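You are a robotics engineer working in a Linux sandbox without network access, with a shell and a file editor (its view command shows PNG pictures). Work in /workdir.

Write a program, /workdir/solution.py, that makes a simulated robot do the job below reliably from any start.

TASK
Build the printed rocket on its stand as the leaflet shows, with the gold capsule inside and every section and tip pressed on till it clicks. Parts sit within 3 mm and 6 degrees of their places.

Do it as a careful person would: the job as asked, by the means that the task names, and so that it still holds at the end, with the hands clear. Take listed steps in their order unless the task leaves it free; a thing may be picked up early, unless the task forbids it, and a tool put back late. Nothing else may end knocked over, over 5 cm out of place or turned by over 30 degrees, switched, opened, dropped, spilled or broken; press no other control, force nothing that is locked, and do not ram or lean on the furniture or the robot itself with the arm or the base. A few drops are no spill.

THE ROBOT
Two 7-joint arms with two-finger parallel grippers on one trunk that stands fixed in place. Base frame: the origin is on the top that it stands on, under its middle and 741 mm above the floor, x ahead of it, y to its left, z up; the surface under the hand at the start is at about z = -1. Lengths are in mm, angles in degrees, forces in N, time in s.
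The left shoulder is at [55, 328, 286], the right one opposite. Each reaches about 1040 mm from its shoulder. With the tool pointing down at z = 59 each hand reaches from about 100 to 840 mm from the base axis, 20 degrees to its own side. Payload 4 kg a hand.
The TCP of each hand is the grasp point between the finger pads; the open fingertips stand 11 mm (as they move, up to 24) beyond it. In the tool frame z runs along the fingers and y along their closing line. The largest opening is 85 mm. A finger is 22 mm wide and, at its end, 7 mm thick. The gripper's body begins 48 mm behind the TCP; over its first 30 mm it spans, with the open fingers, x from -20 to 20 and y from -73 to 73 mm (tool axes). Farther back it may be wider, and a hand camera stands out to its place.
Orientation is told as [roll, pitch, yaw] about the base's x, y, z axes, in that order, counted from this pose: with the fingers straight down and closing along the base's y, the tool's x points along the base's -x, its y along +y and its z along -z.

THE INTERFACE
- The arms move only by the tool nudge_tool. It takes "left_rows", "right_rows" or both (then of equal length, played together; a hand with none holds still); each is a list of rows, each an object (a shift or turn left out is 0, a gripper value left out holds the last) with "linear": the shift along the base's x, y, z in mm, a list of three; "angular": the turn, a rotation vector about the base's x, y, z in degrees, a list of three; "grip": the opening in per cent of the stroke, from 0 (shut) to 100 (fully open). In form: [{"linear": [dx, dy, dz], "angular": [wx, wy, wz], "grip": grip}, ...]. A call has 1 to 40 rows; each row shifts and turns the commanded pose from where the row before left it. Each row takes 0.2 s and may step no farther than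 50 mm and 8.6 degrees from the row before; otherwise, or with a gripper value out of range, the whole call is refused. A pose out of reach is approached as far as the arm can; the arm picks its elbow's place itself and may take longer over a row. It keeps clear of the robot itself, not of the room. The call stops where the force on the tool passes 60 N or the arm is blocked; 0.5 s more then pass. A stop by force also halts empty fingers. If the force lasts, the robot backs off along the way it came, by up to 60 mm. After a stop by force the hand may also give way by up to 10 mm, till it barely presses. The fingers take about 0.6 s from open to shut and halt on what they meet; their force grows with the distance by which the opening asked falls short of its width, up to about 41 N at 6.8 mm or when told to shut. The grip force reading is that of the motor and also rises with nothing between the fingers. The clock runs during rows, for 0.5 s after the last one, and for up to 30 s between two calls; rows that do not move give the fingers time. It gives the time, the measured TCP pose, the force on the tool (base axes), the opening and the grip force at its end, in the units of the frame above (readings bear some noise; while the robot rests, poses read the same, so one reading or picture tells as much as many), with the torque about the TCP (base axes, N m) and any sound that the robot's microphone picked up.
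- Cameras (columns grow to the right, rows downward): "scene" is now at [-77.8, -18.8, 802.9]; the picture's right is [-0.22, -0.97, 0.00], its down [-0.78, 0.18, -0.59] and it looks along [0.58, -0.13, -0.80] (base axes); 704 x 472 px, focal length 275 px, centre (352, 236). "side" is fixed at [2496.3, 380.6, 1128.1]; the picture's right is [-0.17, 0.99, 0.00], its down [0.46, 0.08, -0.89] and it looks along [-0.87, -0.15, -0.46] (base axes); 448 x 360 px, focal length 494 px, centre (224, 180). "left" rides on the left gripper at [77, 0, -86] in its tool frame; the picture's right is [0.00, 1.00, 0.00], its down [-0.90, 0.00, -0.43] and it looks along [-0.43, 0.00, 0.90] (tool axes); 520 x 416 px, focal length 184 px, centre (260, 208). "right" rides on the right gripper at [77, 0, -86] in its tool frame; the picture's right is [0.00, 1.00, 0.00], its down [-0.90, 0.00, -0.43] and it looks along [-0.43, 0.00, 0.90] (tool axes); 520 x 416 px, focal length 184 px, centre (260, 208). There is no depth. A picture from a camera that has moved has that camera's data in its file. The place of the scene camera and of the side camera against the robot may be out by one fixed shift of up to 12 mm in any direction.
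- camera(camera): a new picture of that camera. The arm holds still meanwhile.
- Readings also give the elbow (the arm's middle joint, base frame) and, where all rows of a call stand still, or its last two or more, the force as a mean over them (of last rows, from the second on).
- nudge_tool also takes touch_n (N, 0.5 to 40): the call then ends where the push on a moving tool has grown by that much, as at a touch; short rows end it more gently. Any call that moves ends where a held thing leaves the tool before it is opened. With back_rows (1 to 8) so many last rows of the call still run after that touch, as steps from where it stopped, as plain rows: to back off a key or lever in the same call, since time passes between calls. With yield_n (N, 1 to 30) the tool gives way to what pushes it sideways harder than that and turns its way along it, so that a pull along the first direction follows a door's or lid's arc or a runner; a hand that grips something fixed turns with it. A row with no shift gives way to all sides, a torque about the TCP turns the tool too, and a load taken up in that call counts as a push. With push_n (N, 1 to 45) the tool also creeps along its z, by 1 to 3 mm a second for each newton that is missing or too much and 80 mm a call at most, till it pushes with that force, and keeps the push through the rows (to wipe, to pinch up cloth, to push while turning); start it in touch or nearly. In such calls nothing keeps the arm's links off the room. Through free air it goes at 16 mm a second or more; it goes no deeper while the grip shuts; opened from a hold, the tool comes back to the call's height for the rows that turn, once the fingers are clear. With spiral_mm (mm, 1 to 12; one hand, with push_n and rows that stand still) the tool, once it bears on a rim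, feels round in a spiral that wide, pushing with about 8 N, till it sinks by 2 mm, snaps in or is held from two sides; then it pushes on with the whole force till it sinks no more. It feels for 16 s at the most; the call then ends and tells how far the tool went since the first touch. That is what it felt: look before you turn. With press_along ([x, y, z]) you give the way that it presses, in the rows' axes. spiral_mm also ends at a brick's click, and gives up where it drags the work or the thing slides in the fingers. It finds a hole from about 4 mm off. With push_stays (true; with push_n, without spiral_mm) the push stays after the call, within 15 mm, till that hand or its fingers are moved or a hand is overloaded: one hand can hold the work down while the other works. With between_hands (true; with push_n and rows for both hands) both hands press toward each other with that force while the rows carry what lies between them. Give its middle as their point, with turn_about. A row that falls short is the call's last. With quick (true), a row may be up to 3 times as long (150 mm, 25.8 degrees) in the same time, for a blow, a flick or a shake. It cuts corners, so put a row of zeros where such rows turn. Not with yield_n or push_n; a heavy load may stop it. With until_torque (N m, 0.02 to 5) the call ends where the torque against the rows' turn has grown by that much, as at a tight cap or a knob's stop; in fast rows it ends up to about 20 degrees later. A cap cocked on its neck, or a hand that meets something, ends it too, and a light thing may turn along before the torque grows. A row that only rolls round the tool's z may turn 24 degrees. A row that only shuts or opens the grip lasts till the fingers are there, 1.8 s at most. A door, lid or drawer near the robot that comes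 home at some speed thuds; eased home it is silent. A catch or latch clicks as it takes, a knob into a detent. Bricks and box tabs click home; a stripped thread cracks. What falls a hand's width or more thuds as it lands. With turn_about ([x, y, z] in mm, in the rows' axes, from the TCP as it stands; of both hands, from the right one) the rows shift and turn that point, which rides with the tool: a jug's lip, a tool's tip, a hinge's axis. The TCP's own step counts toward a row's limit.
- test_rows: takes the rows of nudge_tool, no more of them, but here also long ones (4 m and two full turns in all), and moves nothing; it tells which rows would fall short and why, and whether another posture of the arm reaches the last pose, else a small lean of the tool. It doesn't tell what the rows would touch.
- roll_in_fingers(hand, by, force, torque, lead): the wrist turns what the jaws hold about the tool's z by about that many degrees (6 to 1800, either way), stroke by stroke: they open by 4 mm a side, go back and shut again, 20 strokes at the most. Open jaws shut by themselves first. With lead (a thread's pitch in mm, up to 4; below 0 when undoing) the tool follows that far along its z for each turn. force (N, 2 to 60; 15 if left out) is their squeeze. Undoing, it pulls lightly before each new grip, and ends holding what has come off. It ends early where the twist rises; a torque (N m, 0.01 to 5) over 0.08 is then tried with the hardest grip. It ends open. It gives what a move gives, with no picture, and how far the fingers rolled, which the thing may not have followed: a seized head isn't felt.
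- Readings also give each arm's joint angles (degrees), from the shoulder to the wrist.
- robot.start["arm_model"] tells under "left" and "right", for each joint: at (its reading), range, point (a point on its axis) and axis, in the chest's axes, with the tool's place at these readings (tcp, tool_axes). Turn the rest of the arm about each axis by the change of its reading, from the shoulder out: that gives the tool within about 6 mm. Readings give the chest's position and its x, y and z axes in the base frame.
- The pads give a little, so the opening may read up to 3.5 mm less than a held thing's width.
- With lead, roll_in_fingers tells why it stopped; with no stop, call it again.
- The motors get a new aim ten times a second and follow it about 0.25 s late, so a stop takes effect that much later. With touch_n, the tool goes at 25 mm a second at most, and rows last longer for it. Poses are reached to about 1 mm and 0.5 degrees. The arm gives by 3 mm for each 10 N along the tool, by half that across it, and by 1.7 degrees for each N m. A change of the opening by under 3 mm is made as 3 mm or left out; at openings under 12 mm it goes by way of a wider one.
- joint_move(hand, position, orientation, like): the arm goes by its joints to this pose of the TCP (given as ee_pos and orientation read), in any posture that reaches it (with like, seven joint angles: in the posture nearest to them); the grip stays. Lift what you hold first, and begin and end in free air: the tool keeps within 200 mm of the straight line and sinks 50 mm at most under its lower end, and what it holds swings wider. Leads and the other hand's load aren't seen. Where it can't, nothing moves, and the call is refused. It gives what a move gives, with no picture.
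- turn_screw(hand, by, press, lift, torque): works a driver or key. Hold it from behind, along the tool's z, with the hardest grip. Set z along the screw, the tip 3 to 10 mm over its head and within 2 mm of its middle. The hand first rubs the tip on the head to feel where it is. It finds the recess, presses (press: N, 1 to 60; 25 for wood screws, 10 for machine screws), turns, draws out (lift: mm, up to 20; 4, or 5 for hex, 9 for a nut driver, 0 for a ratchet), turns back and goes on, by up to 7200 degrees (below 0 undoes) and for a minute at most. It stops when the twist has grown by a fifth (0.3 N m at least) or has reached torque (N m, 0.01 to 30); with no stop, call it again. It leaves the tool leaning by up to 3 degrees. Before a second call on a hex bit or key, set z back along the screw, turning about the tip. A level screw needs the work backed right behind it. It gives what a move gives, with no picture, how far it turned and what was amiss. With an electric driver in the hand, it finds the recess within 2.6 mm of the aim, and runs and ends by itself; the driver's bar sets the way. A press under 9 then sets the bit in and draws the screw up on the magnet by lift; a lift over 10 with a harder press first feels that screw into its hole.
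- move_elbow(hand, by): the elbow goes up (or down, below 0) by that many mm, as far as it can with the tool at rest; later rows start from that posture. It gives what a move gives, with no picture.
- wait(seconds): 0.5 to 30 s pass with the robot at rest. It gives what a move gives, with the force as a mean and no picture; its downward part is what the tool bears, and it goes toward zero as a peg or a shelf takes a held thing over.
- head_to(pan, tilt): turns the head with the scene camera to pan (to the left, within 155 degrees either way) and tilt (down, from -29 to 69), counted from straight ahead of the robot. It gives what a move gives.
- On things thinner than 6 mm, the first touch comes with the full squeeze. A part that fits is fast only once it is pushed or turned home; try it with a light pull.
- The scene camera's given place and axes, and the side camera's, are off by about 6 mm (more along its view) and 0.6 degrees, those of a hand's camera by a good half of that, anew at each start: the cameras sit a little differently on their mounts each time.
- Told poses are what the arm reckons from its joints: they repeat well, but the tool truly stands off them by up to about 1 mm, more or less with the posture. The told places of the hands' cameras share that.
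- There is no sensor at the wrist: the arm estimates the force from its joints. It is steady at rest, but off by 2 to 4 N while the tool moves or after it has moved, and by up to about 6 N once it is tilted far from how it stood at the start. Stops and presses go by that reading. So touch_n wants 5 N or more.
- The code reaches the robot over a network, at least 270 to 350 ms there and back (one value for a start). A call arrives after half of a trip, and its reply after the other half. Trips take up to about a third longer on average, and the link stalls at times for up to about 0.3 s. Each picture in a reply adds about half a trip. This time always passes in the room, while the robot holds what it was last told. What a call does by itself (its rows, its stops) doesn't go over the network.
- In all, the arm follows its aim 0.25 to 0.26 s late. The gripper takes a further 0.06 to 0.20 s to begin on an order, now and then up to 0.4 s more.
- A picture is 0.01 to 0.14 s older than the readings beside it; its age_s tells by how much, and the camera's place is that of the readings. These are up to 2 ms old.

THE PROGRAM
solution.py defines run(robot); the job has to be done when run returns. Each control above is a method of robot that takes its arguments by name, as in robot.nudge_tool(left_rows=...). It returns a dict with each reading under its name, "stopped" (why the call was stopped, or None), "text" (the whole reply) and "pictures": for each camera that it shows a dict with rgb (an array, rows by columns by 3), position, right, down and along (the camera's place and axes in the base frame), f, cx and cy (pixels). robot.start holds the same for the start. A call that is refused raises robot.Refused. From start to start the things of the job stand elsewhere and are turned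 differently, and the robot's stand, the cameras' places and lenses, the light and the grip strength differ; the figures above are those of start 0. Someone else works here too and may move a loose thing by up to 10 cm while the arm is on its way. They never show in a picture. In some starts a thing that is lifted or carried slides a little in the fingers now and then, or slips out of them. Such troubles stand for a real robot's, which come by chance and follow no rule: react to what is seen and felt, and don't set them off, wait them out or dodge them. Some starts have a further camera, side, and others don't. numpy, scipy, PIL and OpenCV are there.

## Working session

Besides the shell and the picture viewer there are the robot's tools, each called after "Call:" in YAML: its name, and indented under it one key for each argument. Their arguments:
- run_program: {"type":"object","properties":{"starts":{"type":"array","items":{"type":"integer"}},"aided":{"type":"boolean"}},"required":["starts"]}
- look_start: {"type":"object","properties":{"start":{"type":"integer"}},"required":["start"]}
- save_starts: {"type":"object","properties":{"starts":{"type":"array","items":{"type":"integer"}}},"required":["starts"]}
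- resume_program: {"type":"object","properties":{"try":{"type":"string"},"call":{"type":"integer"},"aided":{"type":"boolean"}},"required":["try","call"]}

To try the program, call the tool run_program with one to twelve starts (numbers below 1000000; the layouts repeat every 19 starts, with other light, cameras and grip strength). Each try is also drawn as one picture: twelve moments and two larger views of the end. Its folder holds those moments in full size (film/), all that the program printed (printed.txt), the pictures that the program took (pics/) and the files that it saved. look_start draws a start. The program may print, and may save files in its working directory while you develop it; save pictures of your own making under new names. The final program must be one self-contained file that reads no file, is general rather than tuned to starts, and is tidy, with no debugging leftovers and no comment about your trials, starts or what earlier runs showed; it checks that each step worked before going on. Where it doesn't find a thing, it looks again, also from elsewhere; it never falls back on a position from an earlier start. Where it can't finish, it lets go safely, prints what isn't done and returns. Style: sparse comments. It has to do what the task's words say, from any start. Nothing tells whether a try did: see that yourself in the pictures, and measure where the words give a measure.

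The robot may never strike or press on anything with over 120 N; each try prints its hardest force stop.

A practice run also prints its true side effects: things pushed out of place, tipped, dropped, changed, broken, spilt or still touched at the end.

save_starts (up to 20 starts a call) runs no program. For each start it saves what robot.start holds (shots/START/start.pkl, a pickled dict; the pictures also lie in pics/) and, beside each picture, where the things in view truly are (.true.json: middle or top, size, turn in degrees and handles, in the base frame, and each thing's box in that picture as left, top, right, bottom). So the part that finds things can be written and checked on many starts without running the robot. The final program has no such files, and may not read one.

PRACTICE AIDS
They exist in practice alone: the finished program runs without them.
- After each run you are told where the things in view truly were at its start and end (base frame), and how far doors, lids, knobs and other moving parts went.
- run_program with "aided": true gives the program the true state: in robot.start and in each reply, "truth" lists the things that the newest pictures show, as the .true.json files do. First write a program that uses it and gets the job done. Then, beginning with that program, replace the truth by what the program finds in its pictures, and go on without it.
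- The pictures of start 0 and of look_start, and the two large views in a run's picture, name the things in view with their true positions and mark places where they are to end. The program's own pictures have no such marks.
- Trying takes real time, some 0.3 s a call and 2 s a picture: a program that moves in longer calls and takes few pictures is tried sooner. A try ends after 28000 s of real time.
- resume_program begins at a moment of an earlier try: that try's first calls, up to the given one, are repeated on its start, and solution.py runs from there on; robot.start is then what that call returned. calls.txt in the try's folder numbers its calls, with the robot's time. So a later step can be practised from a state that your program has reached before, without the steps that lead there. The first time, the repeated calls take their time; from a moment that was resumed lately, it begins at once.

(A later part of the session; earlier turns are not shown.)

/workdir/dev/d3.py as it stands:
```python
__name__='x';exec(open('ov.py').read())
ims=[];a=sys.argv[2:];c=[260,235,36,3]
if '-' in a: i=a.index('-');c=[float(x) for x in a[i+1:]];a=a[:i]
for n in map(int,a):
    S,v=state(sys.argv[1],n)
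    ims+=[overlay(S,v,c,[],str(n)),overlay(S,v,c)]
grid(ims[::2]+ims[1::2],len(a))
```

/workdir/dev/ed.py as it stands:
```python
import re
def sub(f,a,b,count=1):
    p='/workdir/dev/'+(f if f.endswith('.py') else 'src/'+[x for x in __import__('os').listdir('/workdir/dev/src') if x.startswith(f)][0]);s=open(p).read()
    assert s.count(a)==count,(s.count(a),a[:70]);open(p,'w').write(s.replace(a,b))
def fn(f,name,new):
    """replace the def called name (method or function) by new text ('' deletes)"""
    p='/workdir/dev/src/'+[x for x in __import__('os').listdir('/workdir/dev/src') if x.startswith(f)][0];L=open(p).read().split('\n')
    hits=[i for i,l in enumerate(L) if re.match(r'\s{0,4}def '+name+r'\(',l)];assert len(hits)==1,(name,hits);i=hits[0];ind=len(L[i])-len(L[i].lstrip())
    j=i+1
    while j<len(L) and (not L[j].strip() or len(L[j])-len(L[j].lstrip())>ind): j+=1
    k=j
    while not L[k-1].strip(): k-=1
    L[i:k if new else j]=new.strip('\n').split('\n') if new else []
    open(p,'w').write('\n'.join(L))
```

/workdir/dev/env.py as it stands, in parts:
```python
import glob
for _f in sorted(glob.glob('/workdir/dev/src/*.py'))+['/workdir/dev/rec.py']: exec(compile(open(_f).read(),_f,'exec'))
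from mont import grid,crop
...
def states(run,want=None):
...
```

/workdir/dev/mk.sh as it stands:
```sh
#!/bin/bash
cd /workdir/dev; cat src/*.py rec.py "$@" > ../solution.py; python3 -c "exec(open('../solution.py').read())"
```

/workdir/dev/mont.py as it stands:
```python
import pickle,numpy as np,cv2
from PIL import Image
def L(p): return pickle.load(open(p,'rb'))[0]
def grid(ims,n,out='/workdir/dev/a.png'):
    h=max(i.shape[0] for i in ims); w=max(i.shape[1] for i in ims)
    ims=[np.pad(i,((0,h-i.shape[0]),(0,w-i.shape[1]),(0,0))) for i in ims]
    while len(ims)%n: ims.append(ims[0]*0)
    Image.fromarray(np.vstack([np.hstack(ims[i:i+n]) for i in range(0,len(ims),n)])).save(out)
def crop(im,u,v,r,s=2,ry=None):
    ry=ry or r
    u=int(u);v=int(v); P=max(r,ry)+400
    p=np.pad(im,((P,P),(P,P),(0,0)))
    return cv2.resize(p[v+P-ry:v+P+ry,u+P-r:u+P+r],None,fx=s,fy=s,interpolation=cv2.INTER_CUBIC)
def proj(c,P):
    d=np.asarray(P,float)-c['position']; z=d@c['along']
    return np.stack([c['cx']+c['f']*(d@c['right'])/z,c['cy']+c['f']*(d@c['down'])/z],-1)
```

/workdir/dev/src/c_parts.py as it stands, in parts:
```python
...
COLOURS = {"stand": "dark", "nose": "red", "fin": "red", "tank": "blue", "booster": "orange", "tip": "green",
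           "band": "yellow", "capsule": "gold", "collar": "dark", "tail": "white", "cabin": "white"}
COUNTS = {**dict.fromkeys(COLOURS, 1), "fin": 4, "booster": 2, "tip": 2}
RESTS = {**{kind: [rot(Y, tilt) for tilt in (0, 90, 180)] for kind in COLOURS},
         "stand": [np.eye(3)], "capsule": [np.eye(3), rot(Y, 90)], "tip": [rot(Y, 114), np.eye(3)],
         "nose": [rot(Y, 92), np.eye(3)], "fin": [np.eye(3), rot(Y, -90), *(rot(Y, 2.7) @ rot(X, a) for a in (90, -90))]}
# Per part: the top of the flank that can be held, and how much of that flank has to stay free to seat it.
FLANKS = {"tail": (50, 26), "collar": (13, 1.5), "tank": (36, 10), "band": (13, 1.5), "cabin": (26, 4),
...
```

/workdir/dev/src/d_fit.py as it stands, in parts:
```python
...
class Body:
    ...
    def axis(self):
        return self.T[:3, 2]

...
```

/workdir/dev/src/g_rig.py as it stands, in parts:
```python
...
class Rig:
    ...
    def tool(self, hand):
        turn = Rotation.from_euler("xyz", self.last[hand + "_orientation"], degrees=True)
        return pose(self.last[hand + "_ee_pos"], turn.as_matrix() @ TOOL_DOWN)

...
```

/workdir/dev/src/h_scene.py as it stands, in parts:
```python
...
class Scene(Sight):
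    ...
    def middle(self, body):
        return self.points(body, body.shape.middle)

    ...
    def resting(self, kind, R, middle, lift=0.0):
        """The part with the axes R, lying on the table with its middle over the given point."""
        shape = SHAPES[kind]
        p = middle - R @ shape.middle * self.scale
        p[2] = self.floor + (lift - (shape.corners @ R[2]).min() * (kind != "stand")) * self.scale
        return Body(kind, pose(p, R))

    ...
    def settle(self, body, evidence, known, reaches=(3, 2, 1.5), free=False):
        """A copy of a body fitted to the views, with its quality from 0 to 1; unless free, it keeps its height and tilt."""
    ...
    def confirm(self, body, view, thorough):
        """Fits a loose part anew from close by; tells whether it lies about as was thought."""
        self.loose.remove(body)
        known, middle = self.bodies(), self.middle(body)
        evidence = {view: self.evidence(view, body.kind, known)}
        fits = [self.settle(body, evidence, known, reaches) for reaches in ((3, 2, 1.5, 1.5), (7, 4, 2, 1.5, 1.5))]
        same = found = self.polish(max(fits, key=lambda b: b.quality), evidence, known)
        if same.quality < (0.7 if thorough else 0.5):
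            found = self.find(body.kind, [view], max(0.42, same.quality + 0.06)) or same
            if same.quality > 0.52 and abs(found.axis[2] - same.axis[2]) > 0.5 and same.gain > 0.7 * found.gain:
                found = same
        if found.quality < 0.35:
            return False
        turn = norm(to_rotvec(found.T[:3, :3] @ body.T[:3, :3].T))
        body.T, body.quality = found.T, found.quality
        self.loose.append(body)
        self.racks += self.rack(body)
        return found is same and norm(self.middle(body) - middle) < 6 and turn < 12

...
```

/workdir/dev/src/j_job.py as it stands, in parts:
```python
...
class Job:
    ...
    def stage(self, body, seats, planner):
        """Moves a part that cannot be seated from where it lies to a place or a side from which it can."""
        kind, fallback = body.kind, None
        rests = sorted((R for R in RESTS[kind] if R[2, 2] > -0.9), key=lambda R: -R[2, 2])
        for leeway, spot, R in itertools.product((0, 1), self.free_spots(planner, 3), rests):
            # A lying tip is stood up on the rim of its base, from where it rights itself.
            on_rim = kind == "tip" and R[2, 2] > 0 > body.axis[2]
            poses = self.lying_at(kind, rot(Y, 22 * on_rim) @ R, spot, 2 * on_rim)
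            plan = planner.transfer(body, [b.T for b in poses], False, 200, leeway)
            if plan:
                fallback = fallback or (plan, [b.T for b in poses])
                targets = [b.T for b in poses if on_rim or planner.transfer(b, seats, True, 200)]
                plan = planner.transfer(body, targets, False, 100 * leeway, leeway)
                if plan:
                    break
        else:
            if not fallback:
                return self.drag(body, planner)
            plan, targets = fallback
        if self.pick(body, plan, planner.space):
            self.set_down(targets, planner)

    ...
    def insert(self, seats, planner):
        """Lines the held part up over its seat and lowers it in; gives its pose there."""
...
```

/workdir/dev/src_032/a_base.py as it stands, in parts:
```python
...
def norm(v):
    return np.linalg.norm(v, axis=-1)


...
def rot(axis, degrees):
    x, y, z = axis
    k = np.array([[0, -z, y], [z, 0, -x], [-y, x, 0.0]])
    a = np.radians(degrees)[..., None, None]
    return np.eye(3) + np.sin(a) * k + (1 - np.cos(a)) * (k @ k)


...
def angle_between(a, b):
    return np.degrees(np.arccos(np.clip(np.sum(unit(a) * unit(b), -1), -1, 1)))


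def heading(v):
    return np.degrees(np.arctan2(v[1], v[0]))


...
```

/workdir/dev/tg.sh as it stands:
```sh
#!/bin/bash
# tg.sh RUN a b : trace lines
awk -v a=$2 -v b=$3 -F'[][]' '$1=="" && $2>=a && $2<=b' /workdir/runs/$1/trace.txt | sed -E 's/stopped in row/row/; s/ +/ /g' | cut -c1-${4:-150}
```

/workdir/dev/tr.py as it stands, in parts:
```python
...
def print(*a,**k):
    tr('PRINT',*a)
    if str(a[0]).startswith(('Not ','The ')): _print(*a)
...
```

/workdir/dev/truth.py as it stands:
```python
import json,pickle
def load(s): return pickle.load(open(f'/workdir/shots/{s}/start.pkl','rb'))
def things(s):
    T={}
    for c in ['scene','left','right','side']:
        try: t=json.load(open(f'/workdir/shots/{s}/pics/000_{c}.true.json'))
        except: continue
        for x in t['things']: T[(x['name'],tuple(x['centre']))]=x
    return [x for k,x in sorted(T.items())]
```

```bash
cd /workdir/dev && export OMP_NUM_THREADS=1; python3 - <<'E'
import sys;sys.path.insert(0,'/workdir/dev')
from ed import *
sub('c_','''         "stand": [np.eye(3)], "capsule": [np.eye(3), rot(Y, 90)], "tip": [rot(Y, 114), np.eye(3)],
         "nose": [rot(Y, 92), np.eye(3)], "fin": [np.eye(3), rot(Y, -90), *(rot(Y, 2.7) @ rot(X, a) for a in (90, -90))]}
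''','''RESTS["fin"] += [rot(Y, 2.7) @ rot(X, a) for a in (90, -90)]
''')
sub('c_','''RESTS = {**{kind: [rot(Y, tilt) for tilt in (0, 90, 180)] for kind in COLOURS},
''','''TILTS = {"stand": [0], "capsule": [0, 90], "tip": [114, 94, 0], "nose": [92, 113, 0], "fin": [0, -90]}
RESTS = {kind: [rot(Y, tilt) for tilt in TILTS.get(kind, (0, 90, 180))] for kind in COLOURS}
''')
sub('j_','key=lambda R: -R[2, 2])','key=lambda R: R[2, 2] < 0.9)')
sub('h_','''        fits = [self.settle(body, evidence, known, reaches) for reaches in ((3, 2, 1.5, 1.5), (7, 4, 2, 1.5, 1.5))]
''','''        rocked = [self.resting(body.kind, rot(Z, heading(body.axis)) @ R, middle) for R in RESTS[body.kind]
                  if 0.1 < abs(R[2, 2] - body.axis[2]) < 0.45]
        fits = [self.settle(b, evidence, known, r) for b in [body, *rocked] for r in ((3, 2, 1.5, 1.5), (7, 4, 2, 1.5, 1.5))]
        for other in fits[2:]:
            other.quality -= 0.08
''')
E
cat > d4.py <<'E'
# confirm on all logged pre-grasp views of cones
exec(open('env.py').read())
import re,sys
for run in sorted(glob.glob(f'/workdir/runs/{sys.argv[1]}*')):
    N={int(m[1]):m[2] for m in re.finditer(r'\[(\d+)\]  confirm -> \w+ (tip|nose)',open(run+'/trace.txt').read())};prev=None;o=[]
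    for n,S,v in states(run.split('/')[-1]):
        if n in N and v.truth:
            c=[b for b in prev.loose if b.kind==N[n]] or [b for b in S.loose if b.kind==N[n]]
            if prev.held: prev=S;c=[b for b in S.loose if b.kind==N[n]]
            if c:
                b=min(c,key=lambda b:norm((prev.middle(b)-v.tool[:3,3])[:2]));prev.mounts=S.mounts
                r=prev.confirm(b,v,n+2 in N);t=v.truth['things'] if isinstance(v.truth,dict) else v.truth;x=min(t,key=lambda x:norm(prev.middle(b)-x['centre']));a=angle_between(b.axis,Z)
                o.append('.' if r and abs(a-x['tilt'])<3 else f"{n} {b.kind} {r} {a:.0f}/{x['tilt']} q{b.quality:.2f}")
        prev=S
    print(run[14:],*o,flush=True)
E
(python3 d4.py 03[23] > o1.txt) & python3 d4.py 034 > o2.txt; wait; cat o1.txt o2.txt
```

```text
032_start0 . . . . . . . . . .
032_start4 . . . . . .
032_start6 . . . . . . 325 tip False 94/114 q0.77 327 tip False 114/114 q0.81 . . . .
032_start7 . . . . . . 467 nose False 113/113 q0.80 .
033_start10 . . . . . .
033_start11 . . . . . .
033_start12 . . . . . . . .
033_start13 . . . . 285 tip False 94/114 q0.67 . . . .
033_start8 . . . . . .
033_start9
034_start14 . . . . . . . . . .
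034_start15 . . . . . . . .
034_start16 . . 304 tip True 120/114 q0.89 306 tip True 120/114 q0.78 324 tip False 94/114 q0.75 326 tip False 114/114 q0.74 . . . . 580 nose False 113/113 q0.67 . .
034_start17 . . . . . . . . 537 nose False 113/113 q0.66 . . 569 nose True 92/95 q0.68 571 nose True 92/95 q0.62
034_start18 . . . . . .
034_start9 . . . . . . . . . .
```

```bash
cd /workdir/dev && export OMP_NUM_THREADS=1; python3 - <<'E'
import sys;sys.path.insert(0,'/workdir/dev')
from ed import *
sub('h_','''        rocked = [self.resting(body.kind, rot(Z, heading(body.axis)) @ R, middle) for R in RESTS[body.kind]
                  if 0.1 < abs(R[2, 2] - body.axis[2]) < 0.45]
''','''        rocked = [self.resting(body.kind, rot(Z, heading(body.axis)) @ R, middle)
                  for R in RESTS[body.kind][:1 + (body.kind == "nose")] if 0.05 < abs(R[2, 2] - body.axis[2]) < 0.45]
''')
sub('h_','abs(found.axis[2] - same.axis[2]) > 0.5 and','abs(found.axis[2] - same.axis[2]) > 0.1 and')
E
(python3 d4.py 03[23] > o1.txt) & python3 d4.py 034 > o2.txt; wait; cat o1.txt o2.txt | grep q0; ./mk.sh tr.py
```

```text
032_start7 . . . . . . 467 nose False 113/113 q0.80 .
033_start13 . . . . 285 tip False 114/114 q0.82 . . . .
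034_start16 . . 304 tip True 120/114 q0.89 306 tip True 120/114 q0.78 . . . . . . 580 nose False 113/113 q0.67 . .
034_start17 . . . . . . . . 537 nose False 113/113 q0.66 . . 569 nose True 92/95 q0.68 571 nose True 92/95 q0.62
```

Call:
run_program:
  starts: [20,21,22,24,38,42]
  aided: true

```text
start 20: the program ran to its end; ended at 770 s after 306 calls; force stops 0; side effects: none; picture: runs/035_start20/film.png
truly, at the start (base frame, mm): rocket stand middle [623.0, -13.0, 20.0], turned 2.0 degrees; tail section middle [496.0, 27.0, 31.0], turned -9.0 degrees; fin middle [459.0, -179.0, 27.0], turned 28.0 degrees; fin middle [442.0, -146.0, 27.0], turned 28.0 degrees; fin middle [425.0, -113.0, 27.0], turned 28.0 degrees; fin middle [408.0, -81.0, 27.0], turned 28.0 degrees; capsule middle [572.0, 94.0, 12.0], turned -132.0 degrees; booster middle [952.0, -16.0, 37.0], turned -133.0 degrees; booster middle [873.0, -53.0, 37.0], turned 55.0 degrees; collar middle [281.0, -3.0, 11.0], turned -49.0 degrees; tank section middle [754.0, 15.0, 23.0], turned -174.0 degrees; band middle [683.0, -199.0, 11.0], turned 66.0 degrees; cabin section middle [592.0, -123.0, 18.0], turned 57.0 degrees; nose cone middle [878.0, 67.0, 21.0], turned -128.0 degrees; booster tip middle [299.0, -167.0, 10.0], turned 141.0 degrees; booster tip middle [247.0, -67.0, 10.0], turned 118.0 degrees
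truly, at the end (base frame, mm): rocket stand middle [623.0, -13.0, 20.0], turned 2.0 degrees; tail section middle [622.0, -13.0, 54.0], turned 3.0 degrees; fin middle [624.0, -52.0, 53.0], turned -87.0 degrees; fin middle [583.0, -15.0, 53.0], turned -177.0 degrees; fin middle [905.0, -123.0, 3.0], turned 161.0 degrees; fin middle [621.0, 27.0, 53.0], turned 93.0 degrees; capsule middle [572.0, 94.0, 12.0], turned -132.0 degrees; booster middle [952.0, -16.0, 37.0], turned -133.0 degrees; booster middle [873.0, -53.0, 37.0], turned 55.0 degrees; collar middle [281.0, -3.0, 11.0], turned -49.0 degrees; tank section middle [760.0, 19.0, 23.0], turned -173.0 degrees; band middle [683.0, -199.0, 11.0], turned 66.0 degrees; cabin section middle [592.0, -123.0, 18.0], turned 57.0 degrees; nose cone middle [878.0, 67.0, 21.0], turned -128.0 degrees; booster tip middle [299.0, -167.0, 10.0], turned 141.0 degrees; booster tip middle [247.0, -67.0, 10.0], turned 118.0 degrees
Not done, still to be put on: fin, collar, booster, booster, tip, tip, tank, band, cabin, capsule, nose

start 21: the program ran to its end; ended at 1503 s after 733 calls; force stops 0; side effects: none; picture: runs/035_start21/film.png
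truly, at the start (base frame, mm): rocket stand middle [546.0, -171.0, 10.0], turned 66.0 degrees; tail section middle [374.0, -207.0, 20.0], turned -174.0 degrees; fin middle [297.0, -125.0, 17.0], turned 23.0 degrees; fin middle [282.0, -88.0, 17.0], turned 23.0 degrees; fin middle [266.0, -51.0, 17.0], turned 23.0 degrees; fin middle [250.0, -15.0, 17.0], turned 23.0 degrees; capsule middle [700.0, -136.0, 3.0], turned 74.0 degrees; booster middle [930.0, -69.0, 25.0], turned -161.0 degrees; booster middle [853.0, -12.0, 25.0], turned 83.0 degrees; collar middle [700.0, -9.0, 2.0], turned 100.0 degrees; tank section middle [796.0, -44.0, 13.0], turned 122.0 degrees; band middle [398.0, 42.0, 2.0], turned 13.0 degrees; cabin section middle [607.0, -37.0, 8.0], turned -125.0 degrees; nose cone middle [861.0, -196.0, 11.0], turned 37.0 degrees; booster tip middle [508.0, -37.0, 1.0], turned 171.0 degrees; booster tip middle [254.0, 159.0, 1.0], turned 131.0 degrees
truly, at the end (base frame, mm): rocket stand middle [546.0, -171.0, 10.0], turned 66.0 degrees; tail section middle [547.0, -171.0, 41.0], turned 156.0 degrees; fin middle [561.0, -139.0, 40.0], turned 66.0 degrees; fin middle [532.0, -204.0, 40.0], turned -114.0 degrees; fin middle [514.0, -156.0, 39.0], turned 156.0 degrees; capsule middle [547.0, -171.0, 159.0], turned 42.0 degrees; booster middle [534.0, -137.0, 46.0], turned -65.0 degrees; booster middle [559.0, -206.0, 46.0], turned 163.0 degrees; collar middle [547.0, -171.0, 72.0], turned 91.0 degrees; tank section middle [547.0, -171.0, 96.0], turned -173.0 degrees; band middle [547.0, -171.0, 120.0], turned 5.0 degrees; cabin section middle [547.0, -171.0, 139.0], turned -119.0 degrees; nose cone middle [547.0, -171.0, 175.0], turned 153.0 degrees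; booster tip middle [534.0, -137.0, 86.0], turned 122.0 degrees; booster tip middle [559.0, -206.0, 86.0], turned -87.0 degrees
The rocket is built.

start 22: the program ran to its end; ended at 963 s after 501 calls; force stops 0; side effects: none; picture: runs/035_start22/film.png
truly, at the start (base frame, mm): rocket stand middle [495.0, -110.0, 10.0], turned 31.0 degrees; tail section middle [108.0, -36.0, 20.0], turned -100.0 degrees; fin middle [335.0, -84.0, 17.0], turned -2.0 degrees; fin middle [336.0, -45.0, 17.0], turned -2.0 degrees; fin middle [337.0, -6.0, 17.0], turned -2.0 degrees; fin middle [339.0, 33.0, 17.0], turned -2.0 degrees; capsule middle [762.0, -125.0, 3.0], turned 70.0 degrees; booster middle [712.0, -77.0, 25.0], turned -21.0 degrees; booster middle [890.0, -1.0, 25.0], turned -122.0 degrees; collar middle [258.0, 77.0, 2.0], turned -170.0 degrees; tank section middle [637.0, 1.0, 13.0], turned -118.0 degrees; band middle [558.0, 25.0, 2.0], turned -132.0 degrees; cabin section middle [737.0, 58.0, 8.0], turned -169.0 degrees; nose cone middle [780.0, 207.0, 11.0], turned 4.0 degrees; booster tip middle [206.0, -80.0, 1.0], turned 154.0 degrees; booster tip middle [397.0, -257.0, 1.0], turned 115.0 degrees
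truly, at the end (base frame, mm): rocket stand middle [495.0, -110.0, 10.0], turned 31.0 degrees; tail section middle [495.0, -110.0, 41.0], turned -148.0 degrees; fin middle [514.0, -140.0, 40.0], turned -58.0 degrees; fin middle [525.0, -90.0, 40.0], turned 32.0 degrees; fin middle [476.0, -79.0, 40.0], turned 122.0 degrees; fin middle [465.0, -129.0, 40.0], turned -148.0 degrees; booster middle [485.0, -146.0, 47.0], turned -4.0 degrees; booster middle [504.0, -74.0, 47.0], turned 135.0 degrees; collar middle [495.0, -110.0, 72.0], turned 132.0 degrees; tank section middle [495.0, -110.0, 97.0], turned -161.0 degrees; band middle [495.0, -110.0, 121.0], turned -115.0 degrees; cabin section middle [495.0, -110.0, 140.0], turned -167.0 degrees; nose cone middle [495.0, -110.0, 176.0], turned -30.0 degrees; booster tip middle [504.0, -74.0, 87.0], turned 95.0 degrees; booster tip middle [485.0, -146.0, 87.0], turned -69.0 degrees; leaflet middle [429.0, 238.0, 122.0], turned 0.0 degrees
The rocket is built.

start 24: the program ran to its end; ended at 1074 s after 555 calls; force stops 0; side effects: none; picture: runs/035_start24/film.png
truly, at the start (base frame, mm): rocket stand middle [395.0, -86.0, 13.0], turned -96.0 degrees; tail section middle [308.0, -277.0, 23.0], turned 80.0 degrees; fin middle [235.0, -119.0, 19.0], turned 0.0 degrees; fin middle [235.0, -84.0, 19.0], turned 0.0 degrees; fin middle [235.0, -49.0, 19.0], turned 0.0 degrees; fin middle [235.0, -13.0, 19.0], turned 0.0 degrees; capsule middle [750.0, -338.0, 5.0], turned 117.0 degrees; booster middle [498.0, -27.0, 29.0], turned 158.0 degrees; booster middle [596.0, -331.0, 29.0], turned -46.0 degrees; collar middle [98.0, -134.0, 4.0], turned -60.0 degrees; tank section middle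 [327.0, -209.0, 16.0], turned -17.0 degrees; band middle [562.0, -69.0, 4.0], turned 43.0 degrees; cabin section middle [668.0, -52.0, 11.0], turned 136.0 degrees; nose cone middle [553.0, -156.0, 14.0], turned -160.0 degrees; booster tip middle [232.0, -239.0, 2.0], turned -49.0 degrees; booster tip middle [120.0, -54.0, 2.0], turned -177.0 degrees
truly, at the end (base frame, mm): rocket stand middle [395.0, -86.0, 13.0], turned -96.0 degrees; tail section middle [395.0, -85.0, 47.0], turned 84.0 degrees; fin middle [356.0, -81.0, 45.0], turned 174.0 degrees; fin middle [399.0, -46.0, 45.0], turned 84.0 degrees; fin middle [392.0, -124.0, 45.0], turned -96.0 degrees; fin middle [434.0, -90.0, 45.0], turned -6.0 degrees; capsule middle [396.0, -85.0, 177.0], turned -145.0 degrees; booster middle [420.0, -117.0, 53.0], turned 122.0 degrees; booster middle [369.0, -53.0, 53.0], turned -8.0 degrees; collar middle [395.0, -85.0, 81.0], turned -66.0 degrees; tank section middle [395.0, -85.0, 107.0], turned -68.0 degrees; band middle [395.0, -85.0, 133.0], turned 83.0 degrees; cabin section middle [395.0, -85.0, 154.0], turned 132.0 degrees; nose cone middle [395.0, -85.0, 194.0], turned -143.0 degrees; booster tip middle [369.0, -53.0, 96.0], turned 141.0 degrees; booster tip middle [420.0, -117.0, 96.0], turned -25.0 degrees
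The rocket is built.

start 38: the program ran to its end; ended at 870 s after 333 calls; force stops 0; side effects: none; picture: runs/035_start38/film.png
truly, at the start (base frame, mm): rocket stand middle [695.0, 85.0, 19.0], turned 10.0 degrees; tail section middle [522.0, -209.0, 30.0], turned -65.0 degrees; fin middle [230.0, -78.0, 27.0], turned -16.0 degrees; fin middle [240.0, -41.0, 27.0], turned -16.0 degrees; fin middle [251.0, -4.0, 27.0], turned -16.0 degrees; fin middle [261.0, 34.0, 27.0], turned -16.0 degrees; capsule middle [674.0, -162.0, 12.0], turned 90.0 degrees; booster middle [626.0, -226.0, 36.0], turned 107.0 degrees; booster middle [781.0, -78.0, 36.0], turned 169.0 degrees; collar middle [351.0, 100.0, 10.0], turned -167.0 degrees; tank section middle [599.0, -101.0, 23.0], turned 53.0 degrees; band middle [849.0, 145.0, 10.0], turned 7.0 degrees; cabin section middle [947.0, 133.0, 17.0], turned -56.0 degrees; nose cone middle [530.0, 30.0, 21.0], turned 5.0 degrees; booster tip middle [477.0, -127.0, 9.0], turned 41.0 degrees; booster tip middle [379.0, -140.0, 9.0], turned -89.0 degrees
truly, at the end (base frame, mm): rocket stand middle [695.0, 85.0, 19.0], turned 10.0 degrees; tail section middle [695.0, 85.0, 54.0], turned -171.0 degrees; fin middle [656.0, 78.0, 52.0], turned -171.0 degrees; fin middle [701.0, 46.0, 52.0], turned -81.0 degrees; fin middle [689.0, 124.0, 52.0], turned 99.0 degrees; fin middle [490.0, -239.0, 22.0], turned -90.0 degrees; capsule middle [674.0, -162.0, 12.0], turned 90.0 degrees; booster middle [626.0, -226.0, 36.0], turned 107.0 degrees; booster middle [781.0, -78.0, 36.0], turned 169.0 degrees; collar middle [351.0, 100.0, 10.0], turned -167.0 degrees; tank section middle [599.0, -101.0,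 23.0], turned 53.0 degrees; band middle [849.0, 145.0, 10.0], turned 7.0 degrees; cabin section middle [947.0, 133.0, 17.0], turned -56.0 degrees; nose cone middle [530.0, 30.0, 21.0], turned 5.0 degrees; booster tip middle [477.0, -127.0, 9.0], turned 41.0 degrees; booster tip middle [379.0, -140.0, 9.0], turned -89.0 degrees
Not done, still to be put on: fin, collar, booster, booster, tip, tip, tank, band, cabin, capsule, nose

start 42: the program ran to its end; ended at 253 s after 107 calls; force stops 0; side effects: none; picture: runs/035_start42/film.png
truly, at the start (base frame, mm): rocket stand middle [613.0, 149.0, 19.0], turned 3.0 degrees; tail section middle [454.0, -46.0, 30.0], turned -54.0 degrees; fin middle [304.0, -131.0, 26.0], turned 13.0 degrees; fin middle [296.0, -94.0, 26.0], turned 13.0 degrees; fin middle [287.0, -57.0, 26.0], turned 13.0 degrees; fin middle [279.0, -20.0, 26.0], turned 13.0 degrees; capsule middle [577.0, -74.0, 12.0], turned -33.0 degrees; booster middle [808.0, 296.0, 36.0], turned -105.0 degrees; booster middle [728.0, 69.0, 36.0], turned -90.0 degrees; collar middle [403.0, 176.0, 10.0], turned 176.0 degrees; tank section middle [488.0, 194.0, 23.0], turned -74.0 degrees; band middle [792.0, 73.0, 10.0], turned -29.0 degrees; cabin section middle [726.0, -35.0, 17.0], turned -119.0 degrees; nose cone middle [746.0, 141.0, 21.0], turned -85.0 degrees; booster tip middle [460.0, -112.0, 9.0], turned 61.0 degrees; booster tip middle [458.0, 58.0, 9.0], turned -110.0 degrees
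truly, at the end (base frame, mm): rocket stand middle [613.0, 149.0, 19.0], turned 3.0 degrees; tail section middle [613.0, 149.0, 53.0], turned 3.0 degrees; fin middle [617.0, 106.0, 85.0], turned -87.0 degrees; fin middle [295.0, -94.0, 26.0], turned 13.0 degrees; fin middle [287.0, -57.0, 26.0], turned 13.0 degrees; fin middle [279.0, -20.0, 26.0], turned 13.0 degrees; capsule middle [577.0, -74.0, 12.0], turned -33.0 degrees; booster middle [808.0, 296.0, 36.0], turned -105.0 degrees; booster middle [728.0, 69.0, 36.0], turned -90.0 degrees; collar middle [403.0, 176.0, 10.0], turned 176.0 degrees; tank section middle [488.0, 194.0, 23.0], turned -74.0 degrees; band middle [792.0, 73.0, 10.0], turned -29.0 degrees; cabin section middle [726.0, -35.0, 17.0], turned -119.0 degrees; nose cone middle [746.0, 141.0, 21.0], turned -85.0 degrees; booster tip middle [460.0, -112.0, 9.0], turned 61.0 degrees; booster tip middle [458.0, 58.0, 9.0], turned -110.0 degrees
Not done, still to be put on: fin, fin, fin, fin, collar, booster, booster, tip, tip, tank, band, cabin, capsule, nose
```

```bash
cd /workdir && cat > dev/s2.sh <<'E'
#!/bin/bash
/workdir/dev/sm.sh $1 | sed -E 's/<[0-9]+ T \[[ -]*[012]\.[0-9 ]+[ -]*[012]\.[0-9 ]+[ -]*[012]\.[0-9 ]*\] tilt [^>]*> //g; s/p20\/[-0-9.]+ press \*[0-9]+ p44\/[0-9.]+ //g; s/\*[0-9]+ p20\/[0-9.]+ //g' | perl -pe 's/\|\d+:(tai|fin|col|boo|tan|ban|cab|cap) [LR]\d+\/\d+ (?=\|)//g'
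E
chmod +x dev/s2.sh; dev/s2.sh 035
```

```text
dev/s2.sh: line 2: perl: command not found
```

```bash
cd /workdir && sed -i 's/| perl.*$/| python3 -c "import sys,re;print(re.sub(r'"'"'\\|\\d+:(tai|fin|col|boo|tan|ban|cab|cap) [LR]\\d+\/\\d+ (?=\\|)'"'"','"''"',sys.stdin.read()))"/' dev/s2.sh; dev/s2.sh 035 | cut -c1-1500
```

```text
== 035_start20
|112:fin R7/7 <121 T [-3.1 -1.8 -3.7] tilt 0/0 fin> <124 T [-3.1  0.  -4.1] tilt 0/0 fin> <126 T [-3.4 -0.1 -3. ] tilt 0/0 fin> p12/-0.1 <137 fin: the fin is not on its seat> |138:fin search stage drag |156:fin stage drag |174:fin stage drag |193:fin stage drag |212:fin stage drag |233:fin stage drag |254:fin stage drag |271:fin stage drag |290:fin stage drag <299 fin: the fin is out of reach> |300:fin stage drag <300 fin: the fin is out of reach> |301:fin stage drag <301 fin: the fin is out of reach> |302:fin stage drag <302 fin: the fin is out of reach> |303:fin stage drag <303 fin: the fin is out of reach> <306 Not done, still to be put on: fin, collar, booster, booster, tip, tip, tank, band, cabin, capsule, nose>
== 035_start21
|68:fin R15/15 <80 T [0.4 0.3 6.4] tilt 0/5 fin> <82 T [0.2 0.4 6.8] tilt 0/5 fin> p12/0.7 |223:tip R54/60 p19/2.0 *26 p36/4.0 |259:tip stage R1/1 |278:tip R56/60 *12 p19/5.1 p36/0.0 |394:cab search R0/0 REPLAN |490:nos stage R20/13 <499 nose: it slipped out of the fingers> |502:nos search stage R29/13 *thud-0 <523 nose: it slipped out of the fingers> |525:nos search stage R1/20 |567:nos R32/60 REPLAN |571:nos stage R8/13 |599:nos R32/60 REPLAN |604:nos stage R8/13 |633:nos R32/60 REPLAN |638:nos stage R8/13 |668:nos R32/60 <732 The rocket is built.>
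== 035_start22
|220:tip R59/55 p19/2.2 *22 p36/3.2 |252:tip R61/55 p19/3.0 *18 p36/2.3 |432:nos L35/60 <R fin [-1.5 -0.6 -2.3] 2.9 seen 168 score 0.82> <501 The rocket is built.>
== 035_start24
|30:tai R8/8 REPLAN |36:tai search R15/15 |81:fin R8/8 <93 T [1.3 0.7 4.2] tilt 0/3 fin> <95 T [0.8 0.2 4.5] tilt 0/3 fin> p12/15.3 |106:fin R15/15 <118 T [-0.5  0.6  3.5] tilt 0/3 fin> <120 T [-0.6  0.7  4. ] tilt 0/3 fin> <125 T [0.2 0.8 4.1] tilt 0/3 fin> p12/1.1 |205:boo R8/8 *thud-1 <215 booster: it slipped out of the fingers> |217:boo search R7/8 |271:tip R56/60 p19/1.7 *20 p36/3.1 |306:tip stage R21/21 |325:tip R56/60 p19/2.1 *23 p36/4.0 |387:ban R0/0 SLID |432:cab R0/0 SLID |496:nos R47/45 <555 The rocket is built.>
== 035_start38
|49:fin R15/15 p12/0.1 |133:fin stage R0/0 |154:fin L15/15 REPLAN |162:fin search L15/15 REPLAN |176:fin search L15/15 REPLAN |190:fin search L15/15 REPLAN |204:fin search L15/15 REPLAN |218:fin search L15/15 REPLAN |232:fin search L15/15 REPLAN |246:fin search L15/15 REPLAN |260:fin search L15/15 REPLAN |274:fin search L15/15 REPLAN |288:fin search L7/8 REPLAN |302:fin search L15/15 REPLAN |316:fin search L15/15 REPLAN <333 Not done, still to be put on: fin, collar, booster, booster, tip, tip, tank, band, cabin, capsule, nose>
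== 035_start42
|27:tai R15/15 p12/12.1 |52:fin R15/15 <62 T [-5.9 -1.  -3.9] tilt 0/0 fin> <66 T [-0.6  6.4 -4.2] tilt 0/0 fin> <68 T [-0.1  5.5 -4.5] tilt 0/0 fin> p12/0.1 <79 fin: the fin is not on its seat> |80:fin search stage drag <91 fin: the fin is out of reach> |92:fin stage drag <92 fin: the fin is out of reach> |93:fin stage drag <93 fin: the fin is out of reach> |94:fin stage drag <94 fin: the fin is out of reach> |95:fin stage drag <95 fin: the fin is out of reach> |96:fin stage drag <96 fin: the fin is out of reach> |97:fin stage drag <97 fin: the fin is out of reach> |98:fin stage drag <98 fin: the fin is out of reach> |99:fin stage drag <99 fin: the fin is out of reach> |100:fin stage drag <100 fin: the fin is out of reach> |101:fin stage drag <101 fin: the fin is out of reach> |102:fin stage drag <102 fin: the fin is out of reach> |103:fin stage drag <103 fin: the fin is out of reach> <107 Not done, still to be put on: fin, fin, fin, fin, collar, booster, booster, tip, tip, tank, band, cabin, capsule, nose>
```

```bash
cd /workdir/dev && ./tg.sh 035_start42 27 92 140; grep " fin \[" ../runs/035_start42/trace.txt | head -4;  ./tg.sh 035_start20 112 156 140 | grep -v sight_; ./tg.sh 035_start38 133 178 140
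```

```text
[27] survey -> scale 1.050 floor -1.1
[27] add =========== tail
[27] pick tail [454. -44.9 -0.9] yaw 35.9 tilt 0.0 q0.57 right cost 22 lean 15/15 w 46.2
[30] confirm -> True tail [454.2 -45.2 -0.8] yaw 36.7 tilt 0.0 q0.65
[32] confirm -> True tail [454.3 -45.4 -0.7] yaw 37.0 tilt 0.0 q0.63
[33] lower -> short 0.6 off [-0.3 0.1] at [451.8 -44. 52.6] F [ 1. -0.4 0.6] op 57.9 t 99 
[35] check_held -> False [-10.6 -0. 52.6] ax [ 15.2 0.2 -55.2] score 0.69/0.69
[36] pick -> True at [451.9 -44.1 140.8] F [ 0.1 0.2 -0.4] op 45.9 t 104 
[38] check_held -> False [-10.4 0.1 52.8] ax [ 14.9 -0.1 -55.3] score 0.77/0.77
[38] sight_rocket -> 0.63 drift [ 0. -0. -0.] stand [612.6 150. ] 3.2 own [-0. 0.] -0.0
[40] check_held -> False [-10.5 0.1 52.8] ax [ 15. -0.1 -55.3] score 0.79/0.79
[40] sight_rocket -> 0.64 drift [-0.1 -0. -0.1] stand [612.9 150.2] 2.9 own [-0. 0.] 0.0
[42] lower -> short 1.3 off [0.3 0. ] at [609.9 148.6 87.8] F [ 0.5 -0.5 3.3] op 45.9 t 114 
[44] lower -> short 14.4 off [ 0.4 -0.1] at [610. 148.5 87.7] F [ 1. -0.4 1.2] op 45.9 t 117 row 4 (right hand): the force on the to
[49] push -> 12 sunk 12.1 off [ 0.3 -0.4] at [610.3 148.1 75.6] F [ 3. -0.3 2.6] op 45.9 t 125 
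[52] sight_rocket -> 0.73 drift [ 0. 0.1 -0.3] stand [612.8 149.7] 2.3 own [-0. -0.1] -0.2
[52] verify -> [0.3 0.1 1.1] 0.81
[52] add =========== fin
[52] pick fin [ 277.1 -135. -1.3] yaw 13.7 tilt 0.0 q0.59 right cost 48 lean 15/15 w 4.2
[55] confirm -> True fin [ 277. -136.1 -1.2] yaw 12.5 tilt 0.0 q0.73
[57] confirm -> True fin [ 274.7 -136.5 -1.2] yaw 12.9 tilt 0.0 q0.71
[59] lower -> short 0.6 off [ 0.1 -0.2] at [ 303.2 -130.2 42.4] F [ 0.5 -0.2 1.6] op 19.5 t 142 
[61] check_held -> False [-16.9 -0. 49.7] ax [-14.9 -0.1 -55.3] score 0.79/0.79
[62] TRUTH held err [-5.9 -1. -3.9] tilt 0/0 fin
[62] pick -> True at [ 303.1 -130.6 131.5] F [-0.4 0.3 -0.1] op 3.9 t 146 
[65] check_held -> False [-16.9 -0. 49.7] ax [-14.9 -0.1 -55.3] score 0.76/0.76
[65] sight_rocket -> 0.75 drift [ 0.1 -0.1 0.2] stand [612.5 150.1] 2.6 own [ 0.1 -0.2] -0.6
[66] TRUTH held err [-0.6 6.4 -4.2] tilt 0/0 fin
[67] check_held -> False [-16.9 -0.1 49.8] ax [-14.8 0. -55.3] score 0.86/0.86
[67] sight_rocket -> 0.78 drift [-0. 0. 0.2] stand [612.6 149.9] 3.4 own [ 0. -0.2] -0.6
[68] TRUTH held err [-0.1 5.5 -4.5] tilt 0/0 fin
[69] lower -> short -0.0 off [0.3 0.3] at [614.9 106.6 114.1] F [-0.9 0.6 1.7] op 3.9 t 160 
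[71] lower -> short 44.7 off [0.7 0.6] at [615.3 106.9 114.1] F [0.2 0.4 1.2] op 3.9 t 163 row 4 (right hand): the force on the to
[76] push -> 12 sunk 0.1 off [-1. -0.4] at [614.3 106.5 114. ] F [-0.3 0.8 1.4] op 3.9 t 171 
[79] sight_rocket -> 0.60 drift [-0.1 -0. 0.1] stand [612.8 150. ] 3.6 own [-0. -0.] -0.3
[79] PRINT fin: the fin is not on its seat
[79] recover 
[80] add =========== fin
[80] search 
[91] inspect -> True fin [271.3 -97.8 3.3] yaw 11.8 tilt 0.0 q0.67 | fin [263.1 -62.4 3.4] yaw 14.2 tilt 0.0 q0.61 | fin [254.6 -25.4 3.4] y
[91] stage 
[91] drag 
[91] PRINT fin: the fin is out of reach
[91] recover 
[92] add =========== fin
[92] stage 
[92] drag 
[92] PRINT fin: the fin is out of reach
[92] recover 
   fin [ 277.1 -135.    -1.3] yaw 13.7 tilt 0.0 q0.59
   fin [271.3 -97.8   3.3] yaw 11.8 tilt 0.0 q0.67
   fin [263.1 -62.4   3.4] yaw 14.2 tilt 0.0 q0.61
   fin [254.6 -25.4   3.4] yaw 13.7 tilt 0.0 q0.61
[112] verify -> [0. 0. 0.7] 0.69
[112] add =========== fin
[112] pick fin [ 401.9 -123.6 -1. ] yaw 27.9 tilt 0.0 q0.45 right cost 38 lean 7/7 w 4.3
[115] confirm -> True fin [ 400.9 -125.5 -0.9] yaw 27.7 tilt 0.0 q0.65
[117] confirm -> True fin [ 400. -125.9 -0.9] yaw 27.4 tilt 0.0 q0.68
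[118] lower -> short 0.5 off [ 0.1 -0.2] at [ 422.9 -114.2 41.5] F [-1.1 1.1 1.1] op 20.0 t 269 
[120] check_held -> False [-31.1 0.1 38.7] ax [ 7.2 -0.1 -56.8] score 0.69/0.69
[121] TRUTH held err [-3.1 -1.8 -3.7] tilt 0/0 fin
[121] pick -> True at [ 422.7 -114.6 130.3] F [-0.8 -0.1 -0.9] op 4.4 t 274 
[123] check_held -> False [-31.1 0. 38.7] ax [ 7.2 -0. -56.8] score 0.72/0.72
[124] TRUTH held err [-3.1 0. -4.1] tilt 0/0 fin
[125] check_held -> False [-31.1 0.1 38.7] ax [ 7.2 -0.1 -56.9] score 0.72/0.72
[126] TRUTH held err [-3.4 -0.1 -3. ] tilt 0/0 fin
[127] lower -> short 0.3 off [-0.1 -0.5] at [663. -11.1 115.3] F [-1.5 0. 1.7] op 4.4 t 285 
[129] lower -> short 46.3 off [ 0.4 -0.6] at [663.5 -11.2 115.3] F [-0.7 1.7 1.4] op 4.4 t 288 row 4 (right hand): the force on the to
[134] push -> 12 sunk -0.1 off [-0.3 0.8] at [663.2 -10.4 115.4] F [-0.5 0.6 2. ] op 4.4 t 297 
[137] PRINT fin: the fin is not on its seat
[137] recover 
[138] add =========== fin
[138] search 
[147] inspect -> True fin [739.7 -3.3 46.7] yaw 131.7 tilt 134.4 q0.67 cpu 4
[147] stage 
[147] drag 
[153] lower -> short 3.9 off [0. 0.6] at [727.9 -4.8 66.6] F [0.8 1. 4.1] op 0.0 t 342 
[156] add =========== fin
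[133] sight_rocket -> 0.66 drift [-0.1 -0. -0.2] stand [695.2 84.7] 9.4 own [0.1 0. ] 0.1
[133] verify -> [0.1 0. 0. ] 0.59
[133] add =========== fin
[133] stage 
[133] pick fin [237.3 39.5 3.5] yaw -16.2 tilt 0.0 q0.59 right cost 36 lean 0/0 w 4.3
[141] confirm -> True fin [237.7 40.1 3.5] yaw -15.7 tilt 0.0 q0.73
[143] confirm -> True fin [237.7 39.8 3.5] yaw -15.7 tilt 0.0 q0.76
[144] lower -> short -0.8 off [0.2 0.6] at [261.9 33.6 44. ] F [ 1.8 -2. -0.9] op 20.0 t 328 
[146] check_held -> False [-25. -0.3 40.8] ax [ -0.1 -0.2 -57.3] score 0.73/0.73
[147] pick -> True at [261.5 33.1 128.1] F [ 0.7 -1.3 -0.3] op 4.3 t 332 
[147] set_down 
[149] check_held -> False [-24.9 -0.3 40.8] ax [ -0.1 -0.1 -57.3] score 0.71/0.71
[152] lower -> short 3.3 off [-0. 0.] at [ 489.5 -239.9 40.1] F [ 1. -1.3 0.5] op 4.3 t 342 row 3 (right hand): the force on the to
[154] add =========== fin
[154] pick fin [ 490. -214.9 -1. ] yaw -90.0 tilt 0.0 q0.00 left cost 87 lean 15/15 w 4.3
[162] confirm -> False fin [ 490. -214.9 -1. ] yaw -90.0 tilt 0.0 q0.00
[162] pick -> False at [ 490.1 -241.7 130.3] F [ 0.9 1.3 -0.1] op 20.0 t 368 
[162] add =========== fin
[162] search 
[173] inspect -> True fin [ 489.8 -214.2 -0.9] yaw -89.9 tilt 0.0 q0.43 cpu 3
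[173] pick fin [ 489.8 -214.2 -0.9] yaw -89.9 tilt 0.0 q0.43 left cost 66 lean 15/15 w 4.3
[176] confirm -> False fin [ 489.8 -214.2 -0.9] yaw -89.9 tilt 0.0 q0.43
[176] pick -> False at [ 490.1 -240.4 130.8] F [ 1.1 2.2 -0.7] op 20.3 t 409 
[176] add =========== fin
[176] search 
```

```bash
cd /workdir/dev && python3 d3.py 035_start42 56 58 61 67 79 - 260 215 50 2.5 75
```

```text
Traceback (most recent call last):
  File "/workdir/dev/d3.py", line 5, in <module>
    S,v=state(sys.argv[1],n)
        ~~~~~^^^^^^^^^^^^^^^
  File "<string>", line 6, in state
IndexError: list index out of range
```

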